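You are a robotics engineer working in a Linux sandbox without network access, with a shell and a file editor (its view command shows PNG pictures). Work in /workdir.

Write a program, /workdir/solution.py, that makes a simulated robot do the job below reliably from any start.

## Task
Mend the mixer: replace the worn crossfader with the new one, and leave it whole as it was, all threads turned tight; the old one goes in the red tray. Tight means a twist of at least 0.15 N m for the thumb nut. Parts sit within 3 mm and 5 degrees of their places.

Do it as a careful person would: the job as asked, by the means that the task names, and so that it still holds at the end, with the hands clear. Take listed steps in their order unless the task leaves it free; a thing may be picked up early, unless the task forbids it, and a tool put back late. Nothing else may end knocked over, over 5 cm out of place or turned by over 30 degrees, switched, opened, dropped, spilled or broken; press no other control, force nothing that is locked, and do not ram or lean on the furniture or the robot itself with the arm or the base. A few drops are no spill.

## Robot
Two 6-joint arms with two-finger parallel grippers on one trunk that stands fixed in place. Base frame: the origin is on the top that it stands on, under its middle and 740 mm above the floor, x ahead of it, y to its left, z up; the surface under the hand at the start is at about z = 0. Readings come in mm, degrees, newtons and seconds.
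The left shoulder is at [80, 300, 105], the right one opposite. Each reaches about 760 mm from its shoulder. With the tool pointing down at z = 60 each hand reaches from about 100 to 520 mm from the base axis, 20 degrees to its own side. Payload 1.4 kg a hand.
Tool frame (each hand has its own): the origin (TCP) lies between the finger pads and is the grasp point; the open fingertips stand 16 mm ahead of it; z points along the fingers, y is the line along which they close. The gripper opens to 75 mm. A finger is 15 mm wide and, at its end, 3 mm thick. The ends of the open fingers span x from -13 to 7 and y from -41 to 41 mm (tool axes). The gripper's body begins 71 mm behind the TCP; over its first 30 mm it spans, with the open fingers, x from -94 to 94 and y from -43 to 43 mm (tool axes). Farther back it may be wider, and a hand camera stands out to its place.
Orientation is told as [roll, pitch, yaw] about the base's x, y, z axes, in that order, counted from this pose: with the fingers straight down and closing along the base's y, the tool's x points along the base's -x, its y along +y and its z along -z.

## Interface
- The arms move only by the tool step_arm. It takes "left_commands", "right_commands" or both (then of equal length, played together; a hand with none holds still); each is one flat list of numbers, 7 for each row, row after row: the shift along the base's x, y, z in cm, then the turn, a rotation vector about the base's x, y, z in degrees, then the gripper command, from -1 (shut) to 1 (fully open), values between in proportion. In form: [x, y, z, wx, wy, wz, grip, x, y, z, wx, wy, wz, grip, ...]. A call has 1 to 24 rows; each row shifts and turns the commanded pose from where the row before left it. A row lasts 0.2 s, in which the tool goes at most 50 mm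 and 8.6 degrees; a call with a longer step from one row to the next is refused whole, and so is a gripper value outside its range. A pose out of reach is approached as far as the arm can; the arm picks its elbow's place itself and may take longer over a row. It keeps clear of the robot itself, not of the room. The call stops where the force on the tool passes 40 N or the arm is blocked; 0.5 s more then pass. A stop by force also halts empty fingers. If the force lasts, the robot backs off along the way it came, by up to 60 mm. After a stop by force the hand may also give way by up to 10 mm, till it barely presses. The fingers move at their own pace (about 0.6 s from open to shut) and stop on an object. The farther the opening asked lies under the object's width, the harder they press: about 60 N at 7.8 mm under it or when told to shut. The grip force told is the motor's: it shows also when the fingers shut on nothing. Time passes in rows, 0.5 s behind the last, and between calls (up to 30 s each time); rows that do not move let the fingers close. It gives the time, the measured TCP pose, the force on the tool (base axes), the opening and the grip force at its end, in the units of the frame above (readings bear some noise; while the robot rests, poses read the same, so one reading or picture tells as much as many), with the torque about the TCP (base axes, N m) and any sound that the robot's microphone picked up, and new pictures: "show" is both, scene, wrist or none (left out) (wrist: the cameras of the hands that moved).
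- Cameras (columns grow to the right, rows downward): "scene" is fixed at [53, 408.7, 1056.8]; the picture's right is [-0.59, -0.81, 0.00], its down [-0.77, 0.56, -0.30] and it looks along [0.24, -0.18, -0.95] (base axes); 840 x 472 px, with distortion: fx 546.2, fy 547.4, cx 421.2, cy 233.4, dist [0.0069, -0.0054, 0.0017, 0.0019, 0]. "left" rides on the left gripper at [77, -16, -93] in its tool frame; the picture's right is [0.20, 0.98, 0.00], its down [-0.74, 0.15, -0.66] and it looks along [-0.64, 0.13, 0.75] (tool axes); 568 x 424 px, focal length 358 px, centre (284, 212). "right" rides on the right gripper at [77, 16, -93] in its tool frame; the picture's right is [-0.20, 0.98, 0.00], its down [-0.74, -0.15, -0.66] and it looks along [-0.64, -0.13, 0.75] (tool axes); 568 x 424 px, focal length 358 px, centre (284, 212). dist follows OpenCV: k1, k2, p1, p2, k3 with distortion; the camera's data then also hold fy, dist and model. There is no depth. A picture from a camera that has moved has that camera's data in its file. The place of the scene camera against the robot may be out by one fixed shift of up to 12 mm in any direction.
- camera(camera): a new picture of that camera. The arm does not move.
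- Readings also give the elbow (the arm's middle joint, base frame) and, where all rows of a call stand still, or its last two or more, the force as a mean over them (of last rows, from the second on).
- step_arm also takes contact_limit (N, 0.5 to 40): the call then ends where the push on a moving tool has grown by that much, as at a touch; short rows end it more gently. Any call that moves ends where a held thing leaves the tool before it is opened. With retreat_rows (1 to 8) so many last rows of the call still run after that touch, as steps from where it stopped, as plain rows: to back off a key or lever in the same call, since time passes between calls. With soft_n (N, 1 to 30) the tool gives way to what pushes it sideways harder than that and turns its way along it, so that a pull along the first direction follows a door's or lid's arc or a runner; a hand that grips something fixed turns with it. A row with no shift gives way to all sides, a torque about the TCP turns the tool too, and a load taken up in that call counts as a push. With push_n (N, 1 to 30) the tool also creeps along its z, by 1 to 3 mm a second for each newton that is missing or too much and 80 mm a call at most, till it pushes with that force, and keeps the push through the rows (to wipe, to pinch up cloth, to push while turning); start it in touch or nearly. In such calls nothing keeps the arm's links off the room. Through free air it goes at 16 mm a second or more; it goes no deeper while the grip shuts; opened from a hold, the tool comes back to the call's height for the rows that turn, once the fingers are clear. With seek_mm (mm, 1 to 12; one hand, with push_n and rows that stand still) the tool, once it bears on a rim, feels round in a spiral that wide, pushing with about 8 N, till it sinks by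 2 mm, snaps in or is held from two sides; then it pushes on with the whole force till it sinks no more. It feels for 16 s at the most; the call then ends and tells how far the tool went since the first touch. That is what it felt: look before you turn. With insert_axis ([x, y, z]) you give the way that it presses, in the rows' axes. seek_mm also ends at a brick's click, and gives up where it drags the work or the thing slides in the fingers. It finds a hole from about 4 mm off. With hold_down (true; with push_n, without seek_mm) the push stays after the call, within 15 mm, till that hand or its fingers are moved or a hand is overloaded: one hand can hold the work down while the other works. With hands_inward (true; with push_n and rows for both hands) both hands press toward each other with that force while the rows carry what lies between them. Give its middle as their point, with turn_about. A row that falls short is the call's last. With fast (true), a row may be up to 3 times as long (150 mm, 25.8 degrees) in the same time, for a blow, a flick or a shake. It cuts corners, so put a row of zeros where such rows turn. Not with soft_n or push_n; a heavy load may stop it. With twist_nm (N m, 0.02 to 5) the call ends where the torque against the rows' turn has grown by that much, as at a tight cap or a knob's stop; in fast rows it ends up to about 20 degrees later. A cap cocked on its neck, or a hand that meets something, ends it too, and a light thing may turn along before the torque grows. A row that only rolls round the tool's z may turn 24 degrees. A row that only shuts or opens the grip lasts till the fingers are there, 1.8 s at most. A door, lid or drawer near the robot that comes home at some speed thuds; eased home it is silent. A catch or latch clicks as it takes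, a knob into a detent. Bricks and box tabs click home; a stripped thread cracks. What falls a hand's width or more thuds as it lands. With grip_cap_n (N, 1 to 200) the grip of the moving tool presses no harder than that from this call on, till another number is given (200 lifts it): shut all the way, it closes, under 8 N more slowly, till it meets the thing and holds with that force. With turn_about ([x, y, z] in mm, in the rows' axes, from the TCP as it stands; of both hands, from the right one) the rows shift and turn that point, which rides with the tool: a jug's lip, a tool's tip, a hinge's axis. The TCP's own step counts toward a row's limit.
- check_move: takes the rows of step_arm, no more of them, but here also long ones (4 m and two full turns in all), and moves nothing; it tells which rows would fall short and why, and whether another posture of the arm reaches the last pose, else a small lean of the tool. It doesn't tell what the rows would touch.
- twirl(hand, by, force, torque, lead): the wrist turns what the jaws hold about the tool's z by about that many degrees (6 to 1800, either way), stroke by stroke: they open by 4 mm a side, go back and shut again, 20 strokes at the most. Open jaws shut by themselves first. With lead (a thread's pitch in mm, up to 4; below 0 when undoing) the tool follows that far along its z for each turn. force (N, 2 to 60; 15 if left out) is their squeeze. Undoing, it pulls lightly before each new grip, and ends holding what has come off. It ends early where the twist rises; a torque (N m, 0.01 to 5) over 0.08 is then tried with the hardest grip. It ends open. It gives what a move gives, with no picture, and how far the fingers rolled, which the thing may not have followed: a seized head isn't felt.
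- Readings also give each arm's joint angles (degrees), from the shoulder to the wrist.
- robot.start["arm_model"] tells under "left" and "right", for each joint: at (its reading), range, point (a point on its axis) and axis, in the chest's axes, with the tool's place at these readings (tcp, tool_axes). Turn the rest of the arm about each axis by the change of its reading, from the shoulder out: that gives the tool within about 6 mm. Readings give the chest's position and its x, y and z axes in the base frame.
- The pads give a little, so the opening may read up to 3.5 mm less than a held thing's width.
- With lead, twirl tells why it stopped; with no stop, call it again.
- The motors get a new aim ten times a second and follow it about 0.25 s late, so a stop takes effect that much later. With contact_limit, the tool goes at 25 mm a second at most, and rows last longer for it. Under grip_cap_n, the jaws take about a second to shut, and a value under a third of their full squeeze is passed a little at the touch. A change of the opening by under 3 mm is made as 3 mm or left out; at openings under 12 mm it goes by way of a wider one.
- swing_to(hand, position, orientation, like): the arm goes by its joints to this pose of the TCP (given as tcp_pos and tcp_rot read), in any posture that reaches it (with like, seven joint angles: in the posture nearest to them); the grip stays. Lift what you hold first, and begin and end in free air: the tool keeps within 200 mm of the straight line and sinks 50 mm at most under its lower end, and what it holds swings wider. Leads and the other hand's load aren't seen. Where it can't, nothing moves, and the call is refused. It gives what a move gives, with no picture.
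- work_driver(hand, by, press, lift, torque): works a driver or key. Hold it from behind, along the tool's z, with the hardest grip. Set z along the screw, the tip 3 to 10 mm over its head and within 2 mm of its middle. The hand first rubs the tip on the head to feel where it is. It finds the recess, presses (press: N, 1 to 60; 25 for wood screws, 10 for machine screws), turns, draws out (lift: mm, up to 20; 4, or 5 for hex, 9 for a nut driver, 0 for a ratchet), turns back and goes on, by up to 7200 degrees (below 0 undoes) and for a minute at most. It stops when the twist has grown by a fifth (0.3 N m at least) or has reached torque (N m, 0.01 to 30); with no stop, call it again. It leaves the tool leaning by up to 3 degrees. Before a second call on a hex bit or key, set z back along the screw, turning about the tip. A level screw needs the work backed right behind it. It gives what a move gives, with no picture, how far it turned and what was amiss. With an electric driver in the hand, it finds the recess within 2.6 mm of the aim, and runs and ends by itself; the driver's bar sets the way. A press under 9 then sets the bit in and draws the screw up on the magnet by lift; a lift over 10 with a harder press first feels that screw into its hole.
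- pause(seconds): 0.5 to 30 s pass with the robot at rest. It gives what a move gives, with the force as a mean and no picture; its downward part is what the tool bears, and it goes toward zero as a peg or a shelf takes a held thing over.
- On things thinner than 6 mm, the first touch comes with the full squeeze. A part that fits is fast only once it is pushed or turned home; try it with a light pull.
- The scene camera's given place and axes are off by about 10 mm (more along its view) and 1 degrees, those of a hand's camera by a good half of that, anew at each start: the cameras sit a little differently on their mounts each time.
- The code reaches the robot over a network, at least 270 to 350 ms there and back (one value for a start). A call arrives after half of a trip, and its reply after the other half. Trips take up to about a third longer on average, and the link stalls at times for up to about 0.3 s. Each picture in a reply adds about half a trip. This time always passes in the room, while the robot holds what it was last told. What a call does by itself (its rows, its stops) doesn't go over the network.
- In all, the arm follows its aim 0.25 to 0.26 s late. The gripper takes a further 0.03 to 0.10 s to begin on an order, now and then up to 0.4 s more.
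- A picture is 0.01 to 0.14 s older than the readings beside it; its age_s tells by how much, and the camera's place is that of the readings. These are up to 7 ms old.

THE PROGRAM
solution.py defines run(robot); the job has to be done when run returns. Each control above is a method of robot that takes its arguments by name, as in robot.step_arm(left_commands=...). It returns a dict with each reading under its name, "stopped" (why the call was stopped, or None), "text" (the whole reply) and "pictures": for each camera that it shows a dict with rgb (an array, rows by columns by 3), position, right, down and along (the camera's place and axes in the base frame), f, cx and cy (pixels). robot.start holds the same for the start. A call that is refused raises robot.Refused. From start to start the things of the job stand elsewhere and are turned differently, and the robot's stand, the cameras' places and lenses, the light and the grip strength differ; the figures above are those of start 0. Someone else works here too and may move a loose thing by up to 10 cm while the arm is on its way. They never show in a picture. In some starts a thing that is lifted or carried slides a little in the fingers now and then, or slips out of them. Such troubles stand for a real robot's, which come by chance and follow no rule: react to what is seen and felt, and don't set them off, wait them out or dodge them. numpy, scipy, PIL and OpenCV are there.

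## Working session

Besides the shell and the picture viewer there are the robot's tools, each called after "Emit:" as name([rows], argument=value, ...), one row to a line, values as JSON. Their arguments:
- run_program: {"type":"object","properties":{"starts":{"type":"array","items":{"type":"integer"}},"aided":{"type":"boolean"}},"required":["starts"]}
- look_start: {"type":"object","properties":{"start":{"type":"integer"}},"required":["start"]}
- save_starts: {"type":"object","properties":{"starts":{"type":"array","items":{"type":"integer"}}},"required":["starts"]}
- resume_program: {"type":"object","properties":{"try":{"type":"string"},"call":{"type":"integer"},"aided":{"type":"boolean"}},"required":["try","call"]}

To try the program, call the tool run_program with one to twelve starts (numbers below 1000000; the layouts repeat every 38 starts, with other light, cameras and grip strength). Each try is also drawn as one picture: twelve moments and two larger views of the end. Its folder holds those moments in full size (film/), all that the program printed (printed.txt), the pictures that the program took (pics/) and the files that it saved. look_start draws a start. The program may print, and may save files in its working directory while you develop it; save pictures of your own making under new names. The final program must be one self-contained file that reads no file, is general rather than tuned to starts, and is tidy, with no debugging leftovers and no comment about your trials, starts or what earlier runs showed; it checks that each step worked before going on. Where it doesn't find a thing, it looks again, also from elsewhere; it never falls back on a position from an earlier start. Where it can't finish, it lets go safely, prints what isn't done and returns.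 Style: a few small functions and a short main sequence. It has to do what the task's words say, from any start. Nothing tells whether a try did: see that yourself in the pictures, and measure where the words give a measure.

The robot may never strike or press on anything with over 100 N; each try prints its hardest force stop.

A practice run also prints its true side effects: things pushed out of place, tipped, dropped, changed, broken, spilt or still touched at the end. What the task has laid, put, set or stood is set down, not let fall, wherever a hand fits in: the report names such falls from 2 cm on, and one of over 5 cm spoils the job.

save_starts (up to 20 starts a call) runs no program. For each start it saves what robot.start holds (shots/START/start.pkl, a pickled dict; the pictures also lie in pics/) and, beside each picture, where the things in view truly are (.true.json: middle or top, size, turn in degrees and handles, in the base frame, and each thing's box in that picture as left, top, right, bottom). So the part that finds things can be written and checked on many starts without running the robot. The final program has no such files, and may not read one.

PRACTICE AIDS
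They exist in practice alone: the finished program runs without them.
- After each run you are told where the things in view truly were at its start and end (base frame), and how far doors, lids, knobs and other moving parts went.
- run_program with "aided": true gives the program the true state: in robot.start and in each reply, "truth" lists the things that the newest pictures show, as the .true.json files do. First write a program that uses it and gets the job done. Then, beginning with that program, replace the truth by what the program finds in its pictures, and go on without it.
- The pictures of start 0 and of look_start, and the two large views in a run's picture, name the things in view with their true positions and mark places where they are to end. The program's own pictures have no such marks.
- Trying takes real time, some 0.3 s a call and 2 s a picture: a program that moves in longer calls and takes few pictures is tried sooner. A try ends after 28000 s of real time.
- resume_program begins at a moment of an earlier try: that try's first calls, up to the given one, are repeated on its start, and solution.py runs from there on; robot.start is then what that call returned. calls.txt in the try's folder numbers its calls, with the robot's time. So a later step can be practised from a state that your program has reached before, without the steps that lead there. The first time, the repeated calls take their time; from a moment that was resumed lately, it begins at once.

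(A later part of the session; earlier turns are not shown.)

Emit:
resume_program(try="021_start12", call=110)

```text
start 12: the program ran to its end; ended at 339 s after 5 calls; force stops 0; side effects: scratch cap2 is still touched; picture: runs/022_start12/film.png
truly, at the start (base frame, mm): scratch mixer middle [341.0, 231.0, 38.0], turned -129.0 degrees; face plate middle [283.0, 278.0, 69.0], turned -129.0 degrees; thumb nut middle [300.0, 374.0, 69.0], turned -129.0 degrees; black fader cap middle [334.0, 283.0, 72.0], turned -129.0 degrees; thumb nut middle [193.0, 241.0, 69.0], turned -129.0 degrees; black fader cap middle [289.0, 227.0, 72.0], turned -129.0 degrees; red fader cap middle [258.0, 298.0, 72.0], turned -129.0 degrees; worn crossfader middle [258.0, 298.0, 54.0], turned -129.0 degrees; scrap tray top [518.0, 388.0, 4.0], turned -143.0 degrees; cable tie tub middle [460.0, -346.0, 56.0], turned -135.0 degrees; jack packet middle [368.0, -424.0, 20.0], turned -128.0 degrees; red tray middle [518.0, 388.0, 13.0], turned -143.0 degrees; contact cleaner tin middle [283.0, -509.0, 70.0], turned -135.0 degrees; leaflet middle [796.0, 317.0, 133.0], turned -153.0 degrees
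truly, at the end (base frame, mm): scratch mixer middle [341.0, 229.0, 38.0], turned -128.0 degrees; face plate middle [283.0, 276.0, 69.0], turned -128.0 degrees; new crossfader middle [386.0, 518.0, 19.0], turned 105.0 degrees; thumb nut middle [298.0, 372.0, 69.0], turned -128.0 degrees; black fader cap middle [227.0, 434.0, 9.0], turned -46.0 degrees; thumb nut middle [193.0, 238.0, 69.0], turned -128.0 degrees; black fader cap middle [285.0, 475.0, 9.0], turned -60.0 degrees; red fader cap middle [-12.0, 136.0, 149.0], turned 105.0 degrees; worn crossfader middle [257.0, 296.0, 54.0], turned -128.0 degrees; scrap tray top [518.0, 388.0, 4.0], turned -143.0 degrees; contact cleaner tin middle [283.0, -509.0, 70.0], turned -135.0 degrees; jack packet middle [368.0, -424.0, 20.0], turned -128.0 degrees; cable tie tub middle [460.0, -346.0, 56.0], turned -135.0 degrees
 as the arm can: row 2 (row 2: the arm would meet the robot's body; short by 5.0 mm and 2.0 degrees)
right_tcp_pos: [182.0, -300.0, 151.4]
right_tcp_rot: [0.2, -0.1, -0.4]
right_ft_force: [0.1, -0.1, 0.2]
right_torque: [0.01, 0.02, 0.0]
right_finger_gap: 74.9
right_grasp_force: 0.1
right_joint angles: [-0.3, -23.0, 0.0, 116.8, 86.0, 89.8, 0.1]
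right_elbow: [-22.9, -299.0, 348.1]
left joints allow a turn about the tool's z of: [50.0, 0.0]
chest position: [-0.1, 0.1, 105.0]
chest axes: [[1.0, 0.0, 0.0], [0.0, 1.0, 0.0], [0.0, 0.0, 1.0]]
a {'stopped': None, 'text': "left hand would fall short: row 1, 2, 3, 4 (row 1: the arm would meet the robot's body; short by 31.0 mm and 4.0 degrees; another posture of the arm reaches the last pose)", 'left hand would fall short': "row 1, 2, 3, 4 (row 1: the arm would meet the robot's body; short by 31.0 mm and 4.0 degrees; another posture of the arm reaches the last pose)"}
b {'stopped': None, 'text': 'every row is in reach', 'every row is in reach': ''}
c {'stopped': None, 'text': 'every row is in reach', 'every row is in reach': ''}
d {'stopped': None, 'text': "left hand would fall short: row 1, 2, 3, 4 (row 1: the arm would meet the robot's body; short by 20.0 mm and 0.0 degrees; no clear posture reaches the last pose from here; it does with the tool turned by [-15.0, -26.0, 0.0] degrees about the base axes)", 'left hand would fall short': "row 1, 2, 3, 4 (row 1: the arm would meet the robot's body; short by 20.0 mm and 0.0 degrees; no clear posture reaches the last pose from here; it does with the tool turned by [-15.0, -26.0, 0.0] degrees about the base axes)"}
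time: 338.4
left_tcp_pos: [-12.7, 124.5, 165.2]
left_tcp_rot: [0.3, 0.7, -165.6]
left_ft_force: [1.4, 0.7, -0.6]
left_torque: [0.03, 0.05, -0.02]
left_finger_gap: 13.5
left_grasp_force: 56.9
left_joint angles: [122.3, -10.6, 0.0, 105.1, 85.7, 90.7, -43.3]
left_elbow: [75.1, 324.0, 365.1]
left hand out of reach, approached as far as the arm can: row 1 (row 1: the arm would meet the robot's body; short by 34.0 mm and 4.0 degrees)
right_tcp_pos: [182.0, -300.0, 151.4]
right_tcp_rot: [0.2, -0.1, -0.4]
right_ft_force: [0.3, 0.1, 0.6]
right_torque: [0.01, -0.02, 0.02]
right_finger_gap: 74.9
right_grasp_force: 0.2
right_joint angles: [-0.3, -23.0, 0.0, 116.8, 86.0, 89.8, 0.1]
right_elbow: [-22.9, -299.0, 348.1]
left joints allow a turn about the tool's z of: [50.0, 0.0]
chest position: [-0.1, 0.1, 105.0]
chest axes: [[1.0, 0.0, 0.0], [0.0, 1.0, 0.0], [0.0, 0.0, 1.0]]
```

```bash
cd /workdir && ls && wc -l src/*.py dev/*.py && cat build.sh
```

```text
build.sh
dev
log.txt
pics
runs
shots
solution.py
src
start0
tmp
    67 src/10_geometry.py
   135 src/20_shapes.py
   226 src/30_vision.py
   127 src/40_arm.py
   154 src/50_things.py
    65 src/55_bench.py
   273 src/60_hand.py
   188 src/70_job.py
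    88 src/80_main.py
    73 dev/arm0.py
    31 dev/base.py
     9 dev/ck.py
    22 dev/e1.py
    34 dev/e10.py
    40 dev/e11.py
    23 dev/e12.py
    39 dev/e13.py
    36 dev/e2.py
    17 dev/e3.py
    28 dev/e4.py
    16 dev/e5.py
    35 dev/e6.py
    19 dev/e7.py
    44 dev/e8.py
    14 dev/e9.py
     4 dev/ed.py
    29 dev/kin.py
    54 dev/model0.py
    22 dev/off.py
    98 dev/rec.py
    20 dev/refind.py
    22 dev/show.py
    18 dev/t_survey.py
    65 dev/vis.py
    48 dev/x0.py
     9 dev/x1.py
    11 dev/zoom.py
  2203 total
cd /workdir; cat src/*.py > solution.py; for t in "$@"; do cat dev/$t.py >> solution.py; done
```

```bash
cd /workdir && cat src/10_geometry.py src/20_shapes.py src/40_arm.py
```

```text
"""Replace the crossfader of a scratch mixer with one arm, guided by its hand camera.

Lengths are in mm and angles in degrees. Poses are 4 x 4 matrices in the frame of the arm's
readings. These are only good locally, so every part is measured again right where it is handled.
"""
from collections import Counter, namedtuple
from functools import cached_property

import cv2
import numpy as np
from scipy.spatial.transform import Rotation

inv = np.linalg.inv
norm = np.linalg.norm


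class Trouble(Exception):
    """A step did not work out."""


# ---------------------------------------------------------------- poses

def pose(x=0.0, y=0.0, z=0.0, roll=0.0, pitch=0.0, yaw=0.0):
    matrix = np.eye(4)
    matrix[:3, :3] = Rotation.from_euler("xyz", [roll, pitch, yaw], degrees=True).as_matrix()
    matrix[:3, 3] = x, y, z
    return matrix


def to_pose(twist):
    """The pose for a shift and a rotation vector."""
    matrix = np.eye(4)
    matrix[:3, :3] = cv2.Rodrigues(np.radians(twist[3:]))[0]
    matrix[:3, 3] = twist[:3]
    return matrix


def to_twist(matrix):
    return np.r_[matrix[:3, 3], Rotation.from_matrix(matrix[:3, :3]).as_rotvec(degrees=True)]


def step_between(a, b):
    """Shift and turn, in the base's axes, that lead from one pose to another."""
    return np.r_[b[:3, 3] - a[:3, 3], to_twist(b @ inv(a))[3:]]


def stepped(a, step):
    b = to_pose(np.r_[0, 0, 0, step[3:]]) @ a
    b[:3, 3] = a[:3, 3] + step[:3]
    return b


def apply(matrix, points):
    """Points moved by a pose, or by each of a stack of poses."""
    shift = matrix[..., None, :3, 3] if matrix.ndim > 2 else matrix[:3, 3]
    return np.asarray(points, float) @ np.swapaxes(matrix[..., :3, :3], -1, -2) + shift


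def heading(matrix):
    return np.degrees(np.arctan2(matrix[1, 0], matrix[0, 0]))


def angle_between(a, b):
    return np.degrees(np.arccos(np.clip(a @ b, -1, 1)))


DOWN = pose(pitch=180)


# ---------------------------------------------------------------- what the things look like

MAT, BOARD, RED, BLUE, BEIGE = (90, 135, 100), (30, 100, 55), (205, 45, 40), (60, 110, 205), (195, 185, 170)
BLACK, FINGER, PANEL, CASE, SLOT = (30, 30, 32), (40, 40, 40), (48, 48, 55), (50, 55, 60), (65, 63, 60)
DECK, SILVER, WHITE = (140, 140, 150), (190, 190, 198), (225, 225, 225)


class Shape:
    """Flat coloured faces, and thin dark lines printed on them."""

    def __init__(self, faces=(), lines=()):
        self.faces, self.lines = list(faces), list(lines)

    def __add__(self, other):
        return Shape(self.faces + other.faces, self.lines + other.lines)

    def at(self, place):
        faces = [(apply(place, corners), place[:3, :3] @ normal, colour) for corners, normal, colour in self.faces]
        return Shape(faces, [apply(place, line) for line in self.lines])

    def shaded(self, place, light=0.6):
        """The shape as it looks in light from above."""
        return Shape([(corners, normal, colour if place[2, :3] @ normal > 0.6 else tuple(light * np.array(colour)))
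                      for corners, normal, colour in self.faces], self.lines)

    def outline(self, eye):
        """The edges that part two colours as seen from this point, and which of them are lines."""
        edges = Counter()
        for corners, normal, colour in self.faces:
            if normal @ (eye - corners[0]) > 0:
                keys = list(map(tuple, corners.round(4).tolist()))
                edges.update((min(a, b), max(a, b), colour) for a, b in zip(keys, keys[1:] + keys[:1]))
        ends = list(dict.fromkeys(key[:2] for key, count in edges.items() if count == 1))
        return np.array(ends + self.lines), np.arange(len(ends) + len(self.lines)) >= len(ends)


def face(corners, colour):
    """A face whose corners run anticlockwise as seen from outside."""
    corners = np.array(corners, float)
    normal = np.cross(corners, np.roll(corners, -1, 0)).sum(0)
    return Shape([(corners, normal / norm(normal), colour)])


def oblong(x, y, z, length, width):
    return np.array([(x + i * length / 2, y + j * width / 2, z) for i, j in ((-1, -1), (1, -1), (1, 1), (-1, 1))])


def circle(x, y, z, diameter, corners=20):
    angles = np.arange(corners) * 2 * np.pi / corners
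    return np.c_[np.cos(angles), np.sin(angles), 0 * angles] * diameter / 2 + (x, y, z)


def walls(rings, colour):
    return total(face([low[k - 1], low[k], high[k], high[k - 1]], colour)
                 for low, high in zip(rings, rings[1:]) for k in range(len(low)))


def solid(rings, colour, top=None):
    """A body lofted through rings of corners, from the lowest up."""
    return walls(rings, colour) + face(rings[0][::-1], colour) + face(rings[-1], top or colour)


def block(x, y, low, high, length, width, colour, top=None):
    return solid([oblong(x, y, z, length, width) for z in (low, high)], colour, top)


def peg(x, y, low, high, diameter, colour, top=None, corners=20):
    return solid([circle(x, y, z, diameter, corners) for z in (low, high)], colour, top)


def total(shapes):
    return sum(shapes, Shape())


def fingers(gap):
    """The fingers and the front of the gripper's body, in the tool's frame."""
    sections = ((-66, -78.4, 3.9, 25.2), (-52.4, -66.5, 3.2, 25.2), (-10.4, -29.7, 1.1, 7.5), (16, -6.5, -0.2, 2.75))
    shape = Shape()
    for side in (1, -1):
        rings = [np.array([(back, inner, z), (6.8, inner, z), (6.8, outer, z), (back, outer, z)])
                 for z, back, inner, outer in sections]
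        shape += solid([((ring + (0, gap / 2, 0)) * (1, side, 1))[::side] for ring in rings], FINGER)
    return shape


def case_shape():
    """The bare mixer: x runs across it, y to its rear."""
    rim, well, floor = oblong(0, -75, 58, 220, 150), oblong(0, -107, 58, 124, 72), oblong(0, -107, 33.3, 124, 72)
    shape = walls([oblong(0, -75, 5, 220, 150), rim], CASE) + walls([rim, well], DECK) + walls([well, floor], CASE)
    shape += face(floor, BOARD) + block(0, 75, 5, 59.7, 220.4, 150, CASE, PANEL)
    for side in (-1, 1):
        shape += face(oblong(side * 36, -38, 58.05, 3, 52), SLOT) + block(side * 44.25, -107, 34.5, 47, 3, 27.6, WHITE)
        shape += total(block(side * 38.05, y, 34.5, 47, 9.4, 3, WHITE) for y in (-119.3, -94.7))
        for k, colour in enumerate([SILVER] * 3 + [RED]):
            knob = [circle(side * 52.1, 35.5 + 31 * k, z, diameter, 12) for z, diameter in ((61, 15), (75.4, 10.8))]
            shape += solid(knob, PANEL, colour)
        for k, colour in enumerate([(30, 90, 40)] * 5 + [(110, 90, 20)] * 2 + [(110, 25, 25)] * 2):
            shape += face(oblong(side * 6.5, 30 + 10 * k, 59.8, 6.6, 5.9), colour)
    return shape


def plate_shape():
    shape = block(0, 0, 0, 3, 218, 147, SILVER) + face(oblong(0, -32, 3.05, 58, 5), SLOT)
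    marks = np.arange(-4, 5) * 6.25
    shape += Shape(lines=[np.array([(x, -38, 3.05), (x, -48.5, 3.05)]) for x in marks])
    for side in (-1, 1):
        shape += block(side * 94.3, 27.6, 3, 19.9, 10.8, 63.7, BLACK)
        shape += face(oblong(side * 36, 36.8, 3.05, 5.1, 56), SLOT) + face(oblong(side * 85, -47, 3.05, 8, 8), SLOT)
        shape += Shape(lines=[np.array([(side * 36 + k * x, 36.85 + y, 3.05) for x in (5.5, 16.5)])
                              for y in marks for k in (-1, 1)])
    return shape


def cap_shape(colour):
    return block(0, 0, 0.3, 17.8, 23.4, 13.4, colour) + face(oblong(0, 0, 18.1, 21.5, 2.5), WHITE)


def nut_shape():
    return peg(0, 0, 3, 16, 23.4, BLACK, corners=24)


def fader_shape(colour):
    body = block(0, 0, 0, 2, 83.6, 19.6, BOARD) + block(0, 0, 2, 21.7, 83.6, 19.6, colour)
    return body + face(oblong(0, 0, 21.75, 54, 3), SLOT) + block(0, 0, 21.7, 38, 7.8, 2, SILVER)


def tray_shape():
    rim = circle(0, 0, 25, 20, 12) @ pose(yaw=-15)[:3, :3]
    rim[:, :2] += np.sign(rim[:, :2]) * (65, 45)
    return solid([rim * (0.93, 0.9, 0), rim], RED)


PALM = block(-30, 0, -100, -66, 96, 110, FINGER)


# ---------------------------------------------------------------- the arms

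SHOULDER, UPPER_ARM, FOREARM, WRIST_LINK, HAND = (20, 0, 105), 264, 252.2, 75, (44, 0, 164)
SHAKE = np.array([-0.5, 0.5, -0.5, 1, -1, -1])
STILL = np.zeros(6)


class Arm:
    """An arm's reach, readings and moves. A posture lists its joints' angles from the base out."""

    def __init__(self, robot, side):
        self.robot, self.side, self.reply, self.opening, self.sounds = robot, side, robot.start, 75, ""
        foot = np.add(robot.start["arm_model"][side]["point"][0], robot.start["chest position"])
        self.base = pose(*foot[:2])
        self.inward = -np.sign(foot[1])
        swing = sorted((173 * self.inward, -148 * self.inward))
        self.limits = np.array([swing, (-88, 118), (10, 161), (-74, 101.5), (-88, 88), (-118, 118)]).T
        self.mount = inv(self.tool) @ camera_pose(robot.start["pictures"][side])

    def read(self, name):
        return self.reply[f"{self.side}_{name}"]

    @property
    def tool(self):
        return pose(*self.read("tcp_pos"), *self.read("tcp_rot")) @ DOWN

    def tool_at(self, posture):
        swing, shoulder, elbow, wrist, sway, roll = posture
        return (self.base @ pose(yaw=swing) @ pose(*SHOULDER, pitch=shoulder) @ pose(z=UPPER_ARM, pitch=elbow)
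                @ pose(z=FOREARM, pitch=wrist) @ pose(z=WRIST_LINK, roll=sway) @ pose(yaw=roll) @ pose(*HAND))

    def posture(self, tools):
        wrists = inv(self.base) @ np.asarray(tools) @ inv(pose(*HAND))
        x, y, z = np.moveaxis(wrists[..., :3, 3], -1, 0)
        swing = np.arctan2(y, x)
        cos, sin = np.cos(swing)[..., None], np.sin(swing)[..., None]
        outward = cos * wrists[..., 0, :3] + sin * wrists[..., 1, :3]
        across = cos * wrists[..., 1, :3] - sin * wrists[..., 0, :3]
        pitch = np.arctan2(outward[..., 2], wrists[..., 2, 2]) % (2 * np.pi)
        far = np.hypot(x, y) - SHOULDER[0] - WRIST_LINK * np.sin(pitch)
        high = z - SHOULDER[2] - WRIST_LINK * np.cos(pitch)
        elbow = np.arccos(np.clip((far ** 2 + high ** 2 - UPPER_ARM ** 2 - FOREARM ** 2) / (2 * UPPER_ARM * FOREARM), -1, 1))
        shoulder = np.arctan2(far, high) - np.arctan2(FOREARM * np.sin(elbow), UPPER_ARM + FOREARM * np.cos(elbow))
        sway, roll = np.arcsin(np.clip(-across[..., 2], -1, 1)), np.arctan2(across[..., 0], across[..., 1])
        return np.degrees(np.stack([swing, shoulder, elbow, pitch - shoulder - elbow, sway, roll], -1))

    def slack(self, tools):
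        """How many degrees the joints have to spare at these poses; below 0 they are out of reach."""
        posture = self.posture(tools)
        return np.minimum(posture - self.limits[0], self.limits[1] - posture).min(-1)

    def play(self, steps, look=False, **options):
        """Runs steps of shift and turn; tells whether they ran to their end."""
        for first in range(0, len(steps), 24):
            rows = [np.r_[step[:3] / 10, step[3:], self.opening / 37.5 - 1] for step in steps[first:first + 24]]
            show = "wrist" if look and first + 24 >= len(steps) else "none"
            self.reply = self.robot.step_arm(**{f"{self.side}_commands": np.ravel(rows).tolist()}, show=show, **options)
            self.sounds += str(self.reply.get("heard"))
            if self.reply["stopped"]:
                return False
        return True

    def run(self, steps, look=False, **options):
        if not self.play(steps, look, **options):
            raise Trouble(self.reply["stopped"])

    def follow(self, path, look=False, settle=False, pace=35):
        """Moves through poses; settle ends with a fading shake, which takes the joints' friction out."""
        path = [self.tool, *path]
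        steps = [row for a, b in zip(path, path[1:]) for row in split(step_between(a, b), pace)]
        if settle:
            shake = step_between(path[-1], self.tool_at(self.posture(path[-1]) + SHAKE))
            steps += [shake * change for change in np.diff(np.r_[0, np.linspace(1, 0, 9) * (-1) ** np.arange(9)])]
        self.run(steps + [STILL] * look, look)

    def rise(self, height, pace=6):
        """Moves the aim up or down; tells how far the tool followed."""
        before = self.tool[2, 3]
        self.run(split(np.r_[0, 0, height, 0, 0, 0], pace))
        return self.tool[2, 3] - before

    def set_opening(self, opening, **options):
        self.opening = min(opening, 75)
        self.play([STILL], **options)

    def swept(self, start, goal):
        """The poses on the way from one pose to another when all joints turn evenly."""
        first, last = self.posture([start, goal])
        count = int(np.abs(last - first).max() / 5) + 2
        return [self.tool_at(posture) for posture in np.linspace(first, last, count)[1:]]

    def bearing(self, point):
        x, y, _ = apply(inv(self.base), point)
        return np.degrees(np.arctan2(y, x)), np.hypot(x, y)

    def lookout(self, swing, radius=120):
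        """A high pose near the arm's foot, with the camera looking outward."""
        return self.base @ pose(yaw=np.clip(swing, *self.limits[:, 0] * 0.95)) @ pose(radius, 0, 150) @ DOWN

    def scan(self, swings):
        """The views from lookouts at these swings toward the other arm."""
        views = []
        for swing in swings:
            self.follow(self.swept(self.tool, self.lookout(swing * self.inward)), look=True)
            views.append(self.view())
        return views

    def view(self):
        if self.side not in self.reply["pictures"]:
            self.play([STILL], look=True)
        hand = fingers(self.read("finger_gap")) + PALM
        return View(self.reply["pictures"][self.side], self.tool @ self.mount, [(hand, self.tool)])

    def calibrate(self, views):
        """Corrects the camera's mount by the open fingers, which stand out in the mean of these views."""
        mean = View({**self.robot.start["pictures"][self.side], "rgb": np.mean([v.rgb for v in views], 0)}, self.mount)
        trials = [fit(mean, fingers(75), pose(4 * k, 0, -5 * k), (5, 5, 5, 0.3, 0.3, 0.3), search=30) for k in (-1, 0, 1)]
        self.mount = inv(max(trials, key=lambda trial: trial[1])[0]) @ self.mount
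        for view in views:
            view.camera = view.hand[0][1] @ self.mount


def split(step, pace):
    count = int(max(norm(step[:3]) / pace, norm(step[3:]) / 8)) + 1
    return [step / count] * count
```

```bash
cd /workdir && cat src/30_vision.py src/50_things.py
```

```text
# ---------------------------------------------------------------- fitting shapes to pictures

TINTS = (RED, BLUE, MAT, SILVER, BLACK)


class View:
    """A picture with the pose of its camera and the parts of the robot that show in it."""

    def __init__(self, picture, camera=None, hand=()):
        self.rgb, self.hand = picture["rgb"].astype(np.float32), list(hand)
        self.lens = np.array([picture["f"], picture.get("fy", picture["f"])])
        self.centre = np.array([picture["cx"], picture["cy"]]) - 0.5
        self.matrix = np.r_[np.c_[np.diag(self.lens), self.centre], [(0, 0, 1)]]
        if picture.get("dist") is not None:
            self.rgb = cv2.undistort(self.rgb, self.matrix, np.asarray(picture["dist"], float))
        self.size = np.array(self.rgb.shape[1::-1])
        self.smooth = cv2.GaussianBlur(self.rgb, (0, 0), 0.7)
        self.camera = camera_pose(picture) if camera is None else camera

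    def project(self, points):
        """Pixels of points that are given in the camera's frame."""
        return points[..., :2] / np.maximum(points[..., 2:], 1) * self.lens + self.centre

    def pixels(self, points):
        return self.project(apply(inv(self.camera), points))

    def inside(self, pixels, margin=0):
        return ((pixels >= margin) & (pixels <= self.size - 1 - margin)).all(-1)

    def overhead(self, image, corner, cell, count):
        """An image of this view, laid onto a square grid that starts at a pose."""
        plane = (inv(self.camera) @ corner)[:3, [0, 1, 3]] * (cell, cell, 1)
        return cv2.warpPerspective(image, self.matrix @ plane, (count, count), flags=cv2.WARP_INVERSE_MAP)

    @cached_property
    def tints(self):
        """For each of the tints, where the picture may show it. The mat sets the white balance."""
        soft = cv2.GaussianBlur(self.rgb, (0, 0), 1.2) + 4
        r, g, b = np.moveaxis(soft, -1, 0)
        green = (g > 1.15 * r) & (g > 1.08 * b) & (g > 50)
        masks = tints_of(soft * MAT / np.median(soft[green], 0) if green.mean() > 0.03 else soft)
        masks[TINTS.index(BLUE)] |= (b > 200) & (b > r + 25) & (b > g + 5)
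        return masks

    def votes(self, tint, others):
        """1 where the picture has this tint, -1 where it has not, 0 where a known thing is in the way."""
        hidden = cv2.dilate((render(self, self.hand + others)[2] >= 0).astype(np.uint8), np.ones((5, 5)))
        return np.where(self.tints[TINTS.index(tint)], 1, -1).astype(np.float32) * (1 - hidden)


def tints_of(rgb):
    r, g, b = np.moveaxis(rgb, -1, 0)
    red, blue = r > 1.5 * np.maximum(g, b), (b > 1.3 * g) & (b > 1.7 * r) & (b > 70)
    green = (g > 1.25 * r) & (g > 1.13 * b) & (g < 2.4 * r) & (g > 35)
    grey = ~(red | blue | green)
    return np.array([red, blue, green, grey & (g > 95), grey & (g < 120)])


def camera_pose(picture):
    matrix = np.eye(4)
    axes = np.column_stack([picture["right"], picture["down"], picture["along"]])
    matrix[:3, :3] = Rotation.from_matrix(axes).as_matrix()
    matrix[:3, 3] = picture["position"]
    return matrix


def sample(image, pixels):
    grid = pixels.reshape(len(pixels), -1, 2).astype(np.float32)
    values = cv2.remap(image, grid, None, cv2.INTER_LINEAR, borderMode=cv2.BORDER_REPLICATE)
    return values.reshape(pixels.shape[:-1] + image.shape[2:])


def clip_near(corners, near=15):
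    """The part of a polygon that lies in front of the camera."""
    if corners[:, 2].min() >= near:
        return corners
    kept = []
    for a, b in zip(corners, np.roll(corners, -1, 0)):
        if a[2] >= near:
            kept.append(a)
        if (a[2] >= near) != (b[2] >= near):
            kept.append(a + (b - a) * (near - a[2]) / (b[2] - a[2]))
    return np.array(kept)


def render(view, things):
    """Flat colours, inverse depth and the index of the thing seen, for (shape, pose) pairs."""
    width, height = view.size
    colours = np.full((height, width, 3), MAT, np.float32)
    nearness = np.zeros((height, width), np.float32)
    owner = np.full((height, width), -1, np.int8)
    us, vs = ((np.arange(n, dtype=np.float32) - c) / f for n, c, f in zip(view.size, view.centre, view.lens))
    for index, (shape, place) in enumerate(things):
        local = inv(view.camera) @ place
        for corners, normal, colour in shape.faces:
            corners, normal = apply(local, corners), local[:3, :3] @ normal
            distance = normal @ corners[0]
            if distance > -0.1 or corners[:, 2].max() < 16:
                continue
            outline = view.project(clip_near(corners))
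            u0, v0 = np.clip(outline.min(0), 0, view.size).astype(int)
            u1, v1 = np.clip(outline.max(0) + 2, 0, view.size).astype(int)
            if u0 >= u1 or v0 >= v1:
                continue
            mask = np.zeros((v1 - v0, u1 - u0), np.uint8)
            cv2.fillPoly(mask, [((outline - (u0, v0)) * 16).round().astype(np.int32)], 1, shift=4)
            a, b, c = normal / distance
            near = np.minimum(a * us[u0:u1] + b * vs[v0:v1, None] + c, 1 / max(corners[:, 2].min(), 15))
            box = np.s_[v0:v1, u0:u1]
            won = (mask > 0) & (near > nearness[box])
            colours[box][won], nearness[box][won], owner[box][won] = colour, near[won], index
    return colours, nearness, owner


class Edges:
    """Points on those edges of a shape that should show in a view, with the contrast across them."""

    def __init__(self, view, shape, place, others=(), spacing=5):
        local, shape = inv(view.camera) @ place, shape.shaded(place)
        self.ends, thin = shape.outline(inv(local)[:3, 3])
        spans = norm(np.diff(view.project(apply(local, self.ends)), axis=1)[:, 0], axis=1)
        counts = np.clip((spans / spacing).round(), 1, 70).astype(int)
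        which = np.repeat(np.arange(len(counts)), counts)
        share = np.concatenate([(np.arange(n) + 0.5) / n for n in counts])[:, None]
        self.ends, self.thin, self.share = self.ends[which], thin[which], share
        self.points = self.ends[:, 0] * (1 - share) + self.ends[:, 1] * share
        self.contrast = np.zeros_like(self.points)
        seen, pixels, normals = self.projected(view, local)
        colours, nearness, owner = render(view, [(shape, place), *others])
        sides = pixels[:, None] + normals[:, None] * np.array([-2.2, 0, 2.2])[:, None]
        u, v = np.clip(sides.round(), 0, view.size - 1).astype(int).T
        depth = 1 / np.maximum(nearness[v, u], 1e-5)
        self.contrast = np.where(self.thin[:, None], colours[v[1], u[1]], colours[v[2], u[2]] - colours[v[0], u[0]])
        covered = (owner[v, u] > 0) & (depth < seen[:, 2] - 2)
        strong = norm(self.contrast, axis=1) > np.where(self.thin, 150, 30)
        keep = (seen[:, 2] > 20) & view.inside(pixels, 3) & (depth[1] > seen[:, 2] * 0.98 - 1)
        keep &= ~covered.any(0) & (owner[v, u] == 0).any(0) & strong
        for name in ("ends", "thin", "share", "points", "contrast"):
            setattr(self, name, getattr(self, name)[keep])
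        self.contrast /= norm(self.contrast, axis=1, keepdims=True)

    def projected(self, view, local):
        """The points in the camera's frame, their pixels and the edges' normals in the picture."""
        seen = apply(local, self.points)
        pixels = view.project(seen)
        along = view.project(seen + 0.01 * (self.ends[:, 1] - self.ends[:, 0]) @ local[:3, :3].T) - pixels
        along /= norm(along, axis=1, keepdims=True) + 1e-12
        return seen, pixels, along[:, ::-1] * (-1, 1)

    def match(self, view, pixels, normals, reach):
        """How far across each edge the picture shows it, and how clearly (0 to 1)."""
        offsets = np.arange(-reach - 2, reach + 2.1, 0.5)
        across = pixels[:, None] + normals[:, None] * offsets[:, None]
        along = normals[:, None, ::-1] * (1.5, -1.5)
        colour = sum(sample(view.smooth, across + k * along) for k in (-1, 0, 1)) / 3
        profile = np.einsum("nkc,nc->nk", colour, self.contrast)
        rise = profile[:, 6:-2] - profile[:, 2:-6]
        dip = (profile[:, 8:] + profile[:, :-8] - 2 * profile[:, 4:-4]) * 0.7
        response = np.where(self.thin[:, None], dip, rise)
        offsets = offsets[4:-4]
        middle = response[:, 1:-1]
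        peaks = (middle >= response[:, :-2]) & (middle > response[:, 2:]) & (middle > 0)
        best = (peaks * np.abs(middle) * np.exp(-0.5 * (offsets[1:-1] / reach) ** 2)).argmax(1)
        rows = np.arange(len(best))
        left, top, right = (response[rows, best + k] for k in (0, 1, 2))
        found = offsets[best + 1] + np.clip(0.25 * (right - left) / (2 * top - left - right + 1e-6), -0.5, 0.5)
        return found, peaks[rows, best] * top ** 2 / (top ** 2 + 12 ** 2)

    def best_shifts(self, view, local, reach, count):
        """The shifts in the picture at which the edges fit best, with their scores."""
        _, pixels, normals = self.projected(view, local)
        chosen = np.flatnonzero(~self.thin)
        chosen = chosen[::len(chosen) // 250 + 1]
        steps = np.arange(-reach, reach + 1, 2.0)
        shifts = np.stack(np.meshgrid(steps, steps), -1).reshape(-1, 2)
        spots, across = pixels[chosen, None] + shifts, normals[chosen, None] * 2.5
        soft = cv2.GaussianBlur(view.rgb, (0, 0), 1.6)
        rise = np.einsum("nkc,nc->nk", sample(soft, spots + across) - sample(soft, spots - across), self.contrast[chosen])
        score = (rise / (np.abs(rise) + 25) * view.inside(spots)).mean(0).reshape(len(steps), -1)
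        peaks = np.flatnonzero(score >= cv2.dilate(score, np.ones((5, 5))))
        return [(score.flat[k], shifts[k]) for k in peaks[np.argsort(-score.flat[peaks])[:count]]]


def refine(view, edges, place, guess, spread, reaches):
    """Least squares on the edges, held toward a guess; gives the pose and the share that fits."""
    for reach in reaches:
        local = inv(view.camera) @ place
        seen, pixels, normals = edges.projected(view, local)
        offsets, clarity = edges.match(view, pixels, normals, reach)
        clarity = clarity * view.inside(pixels, 2)
        pull = normals * view.lens / seen[:, 2:]
        pull = np.c_[pull, -(pull * seen[:, :2]).sum(1) / seen[:, 2]] @ local[:3, :3]
        jacobian = np.c_[pull, np.radians(np.cross(edges.points, pull))]
        drift, step = to_twist(inv(guess) @ place), np.zeros(6)
        prior = 1 / np.square(spread)
        for scale in (reach / 2, reach / 3, reach / 4, reach / 4):
            weight = 0.5 * clarity / (1 + ((offsets - jacobian @ step) / scale) ** 2) ** 2
            weighted = jacobian.T * weight
            step = np.linalg.solve(weighted @ jacobian + np.diag(prior), weighted @ offsets - prior * drift)
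        place = place @ to_pose(step)
    return place, np.mean(clarity * np.exp(-0.5 * ((offsets - jacobian @ step) / 0.9) ** 2))


def fit(view, shape, guess, spread, others=(), search=0, spacing=5):
    """The pose of a shape near a guess, and how well it fits (0 to 1).

    spread tells the guess's doubt along and about the shape's axes; search, in pixels, lets the
    shape be sought that far from where the guess shows it.
    """
    edges = Edges(view, shape, guess, others, spacing)
    if (~edges.thin).sum() < 8:
        return guess, 0.0
    local = inv(view.camera) @ guess
    middle = apply(local, edges.points).mean(0)
    shifts = [shift for _, shift in edges.best_shifts(view, local, search, 3)] if search else []
    trials = []
    for shift in [np.zeros(2), *shifts]:
        moved = pose(*(view.camera[:3, :3] @ np.r_[shift * middle[2] / view.lens, 0])) @ guess
        trials.append(refine(view, edges, moved, guess, spread, (8, 8, 6, 6, 4, 4, 3) if search else (5, 4, 3)))
    place = max(trials, key=lambda trial: trial[1])[0]
    edges = Edges(view, shape, place, others, spacing)
    if len(edges.points) < 8:
        return guess, 0.0
    return refine(view, edges, place, guess, spread, (4, 3, 2.5, 2.5))


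# ---------------------------------------------------------------- the things of the job

Grip = namedtuple("Grip", "pose width lean")
UPRIGHT = pose()
LYING = pose(0, -11, 10, roll=-90)
HALF_TURNS, ANY_TURN = (0, 180), range(0, 360, 15)


def grips(tips, yaws, width, leans=(0, 10, -10, 20, -20, 30, -30), frame=UPRIGHT, cants=(0,)):
    """Grips with the fingertips at a point, leaning about the line along which they close or canted across it."""
    return [Grip(frame @ pose(*tips, yaw=yaw) @ pose(roll=cant, pitch=lean) @ pose(z=16) @ DOWN, width, abs(lean) + 3 * abs(cant))
            for yaw in yaws for lean in leans for cant in cants]


class Thing:
    """Something on the bench. Its frame lies in the middle of its foot.

    turns are those that leave it looking the same, rests the ways it can lie; seat is its place in
    the mixer, and entry the height over the seat at which it still hangs free.
    """
    shape = tint = seat = place = None
    grips, turns, rests, entry, sag, raised, least_score = (), HALF_TURNS, (UPRIGHT,), 0, 0, 0, 0.6

    def __init__(self, name, size, **traits):
        self.name, self.size = name, np.array(size, float)
        vars(self).update(traits)

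    def patch(self, rest):
        """The middle and the extent of what shows in the thing's tint when it rests that way."""
        return apply(rest, (0, 0, self.size[2] / 2)), np.abs(rest[:3, :3]) @ self.size

    @property
    def points(self):
        xs, ys = (np.linspace(-length / 2, length / 2, int(length / 30) + 2) for length in self.size[:2])
        return np.array([(x, y, z) for x in xs for y in ys for z in (0, self.size[2])])

    def distance(self, points):
        return outside(points, self.place, self.size)


def outside(points, place, size):
    """How far points lie outside a box that stands at a place."""
    beyond = np.abs(apply(inv(place @ pose(z=size[2] / 2)), points)) - np.divide(size, 2)
    return norm(np.maximum(beyond, 0), axis=-1) + np.minimum(beyond.max(-1), 0)


def cap(name, colour, seat):
    ways = grips((0, 0, 5), (0, 180), 13.5) + grips((0, 0, 5), (90, 270), 23.4)
    return Thing(name, (24, 14, 18), shape=cap_shape(colour), tint=colour, grips=ways, seat=seat, entry=13)


def nut(name, seat):
    ways = grips((0, 0, 6), ANY_TURN, 23.4)
    return Thing(name, (24, 24, 16), shape=nut_shape(), tint=BLACK, grips=ways, seat=seat, entry=19, turns=ANY_TURN)


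def crossfader(name, colour, tint):
    """Its grips: upright across its width, lying across its height, and lying by its lever."""
    ways = grips((0, 0, 9), HALF_TURNS, 19.1) + grips((0, 19.5, 7.5), [90], 7.8, [37], inv(LYING))
    for x, yaw in ((17, 0), (-17, 180)):
        ways += grips((x, 0, 5), [yaw], 21.4, frame=inv(LYING)) + grips((x, 0, 10), [yaw], 21.4, (0, 15, -15), inv(LYING), (18, -18))
    return Thing(name, (84, 20, 22), shape=fader_shape(colour), tint=tint, grips=ways, seat=pose(0, -107, 35),
                 entry=16, rests=(UPRIGHT, LYING))


def red_tray():
    return Thing("red tray", (150, 110, 25), shape=tray_shape(), tint=RED)


class Mixer(Thing):
    """The case with the parts that sit on it."""

    def __init__(self):
        super().__init__("mixer", (220, 300, 81), tint=SILVER, turns=[0], least_score=0.25, case=case_shape())
        ribs = grips((-94.3, 9, 6), (90, 270), 11.6) + grips((94.3, 9, 6), (90, 270), 11.6)
        self.plate = Thing("face plate", (218, 147, 20), shape=plate_shape(), tint=SILVER, grips=ribs, turns=[0],
                           seat=pose(0, -75, 58), entry=23, sag=10, least_score=0.25)
        self.caps = [cap("left cap", BLACK, pose(-36, -38, 63)), cap("right cap", BLACK, pose(36, -38, 63)),
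                     cap("red cap", RED, pose(0, -107, 63, yaw=90))]
        self.nuts = [nut("left nut", pose(-85, -122, 61)), nut("right nut", pose(85, -122, 61))]
        self.fader = crossfader("worn crossfader", BEIGE, SILVER)
        self.parts = [self.fader, self.plate, *self.nuts, *self.caps]

    @property
    def shape(self):
        hidden = self.parts[:1] if self.plate in self.parts else []
        return self.case + total(part.shape.at(pose(z=part.raised) @ part.seat) for part in self.parts if part not in hidden)

    def patch(self, rest):
        return self.plate.patch(self.plate.seat @ pose(z=-7))

    def distance(self, points):
        boxes = ((0, (220, 300, 61)), (-75, (200, 125, 81)), (82, (120, 110, 76)))
        return np.min([outside(points, self.place @ pose(y=y), size) for y, size in boxes], 0)


# ---------------------------------------------------------------- finding things

def merit(view, shape, place, others):
    """The share of a shape's pixels that have the right tint; less where only a few of them show."""
    colours, _, owner = render(view, [(shape.shaded(place, 0), place), *view.hand, *others])
    colours, seen = colours[owner == 0], view.tints[:, owner == 0]
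    right = np.where(colours.any(1), (seen & tints_of(colours)).any(0), ~seen[TINTS.index(MAT)])
    return right.sum() / (len(right) + 100) * min(len(right) / 3000, 1) ** 0.15


def sightings(view, thing, others, middle, radius):
    """The poses at which a patch of the thing's tint and size shows best, with their scores."""
    votes = view.votes(thing.tint, others)
    for rest in thing.rests:
        centre, extent = thing.patch(rest)
        cell = max(extent[:2].min() / 20, radius / 200)
        inner = (extent[:2] / cell / 2).round().astype(int) * 2 + 1
        outer = inner + 2 * (inner.min() // 4 + 1)
        peaks = []
        for yaw in range(0, 180, 6):
            corner = pose(*middle[:2], centre[2], yaw=yaw) @ pose(-radius, -radius)
            grid = view.overhead(votes, corner, cell, int(2 * radius / cell))
            inside, around = (cv2.boxFilter(grid, -1, box.tolist(), None, (-1, -1), False, cv2.BORDER_CONSTANT) for box in (inner, outer))
            scores = inside / inner.prod() - 0.5 * (around - inside) / (outer.prod() - inner.prod())
            for _ in range(3):
                _, score, _, spot = cv2.minMaxLoc(scores)
                peaks.append((score, corner @ pose(*np.multiply(spot, cell))))
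                cv2.circle(scores, spot, int(inner.max()), -1, -1)
        kept = []
        for score, place in sorted(peaks, key=lambda peak: -peak[0]):
            known = [norm((place - k)[:2, 3]) < 0.6 * extent.max() and abs(place[0, :2] @ k[0, :2]) > 0.7 for k in kept]
            if score > thing.least_score and len(kept) < 4 and not any(known):
                kept.append(place)
                flips = [0] if 180 in thing.turns and rest is UPRIGHT else HALF_TURNS
                yield from ((score, place @ pose(yaw=flip) @ pose(*-centre) @ rest) for flip in flips)


def doubt(place, across, up, tilt, turn):
    """A spread along and about a thing's own axes, whichever of them points up."""
    upright = np.abs(place[2, :3])
    return np.r_[across + (up - across) * upright, tilt + (turn - tilt) * upright]


def find(views, thing, others=(), middle=(250, 0), radius=600):
    """The pose at which a thing is most surely seen in these views, or None."""
    shape, others = thing.shape, list(others)
    found = [(score, place, view) for view in views for score, place in sightings(view, thing, others, middle, radius)]
    trials = [(0.3, None)]
    for _, place, view in sorted(found, key=lambda entry: -entry[0])[:40]:
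        for search in (24, 8):
            place, quality = fit(view, shape, place, doubt(place, 20, 7, 1.5, 7), view.hand + others, search)
            if quality < 0.25:
                break
        else:
            trials.append((quality * merit(view, shape, place, others), place))
    return max(trials, key=lambda trial: trial[0])[1]
```

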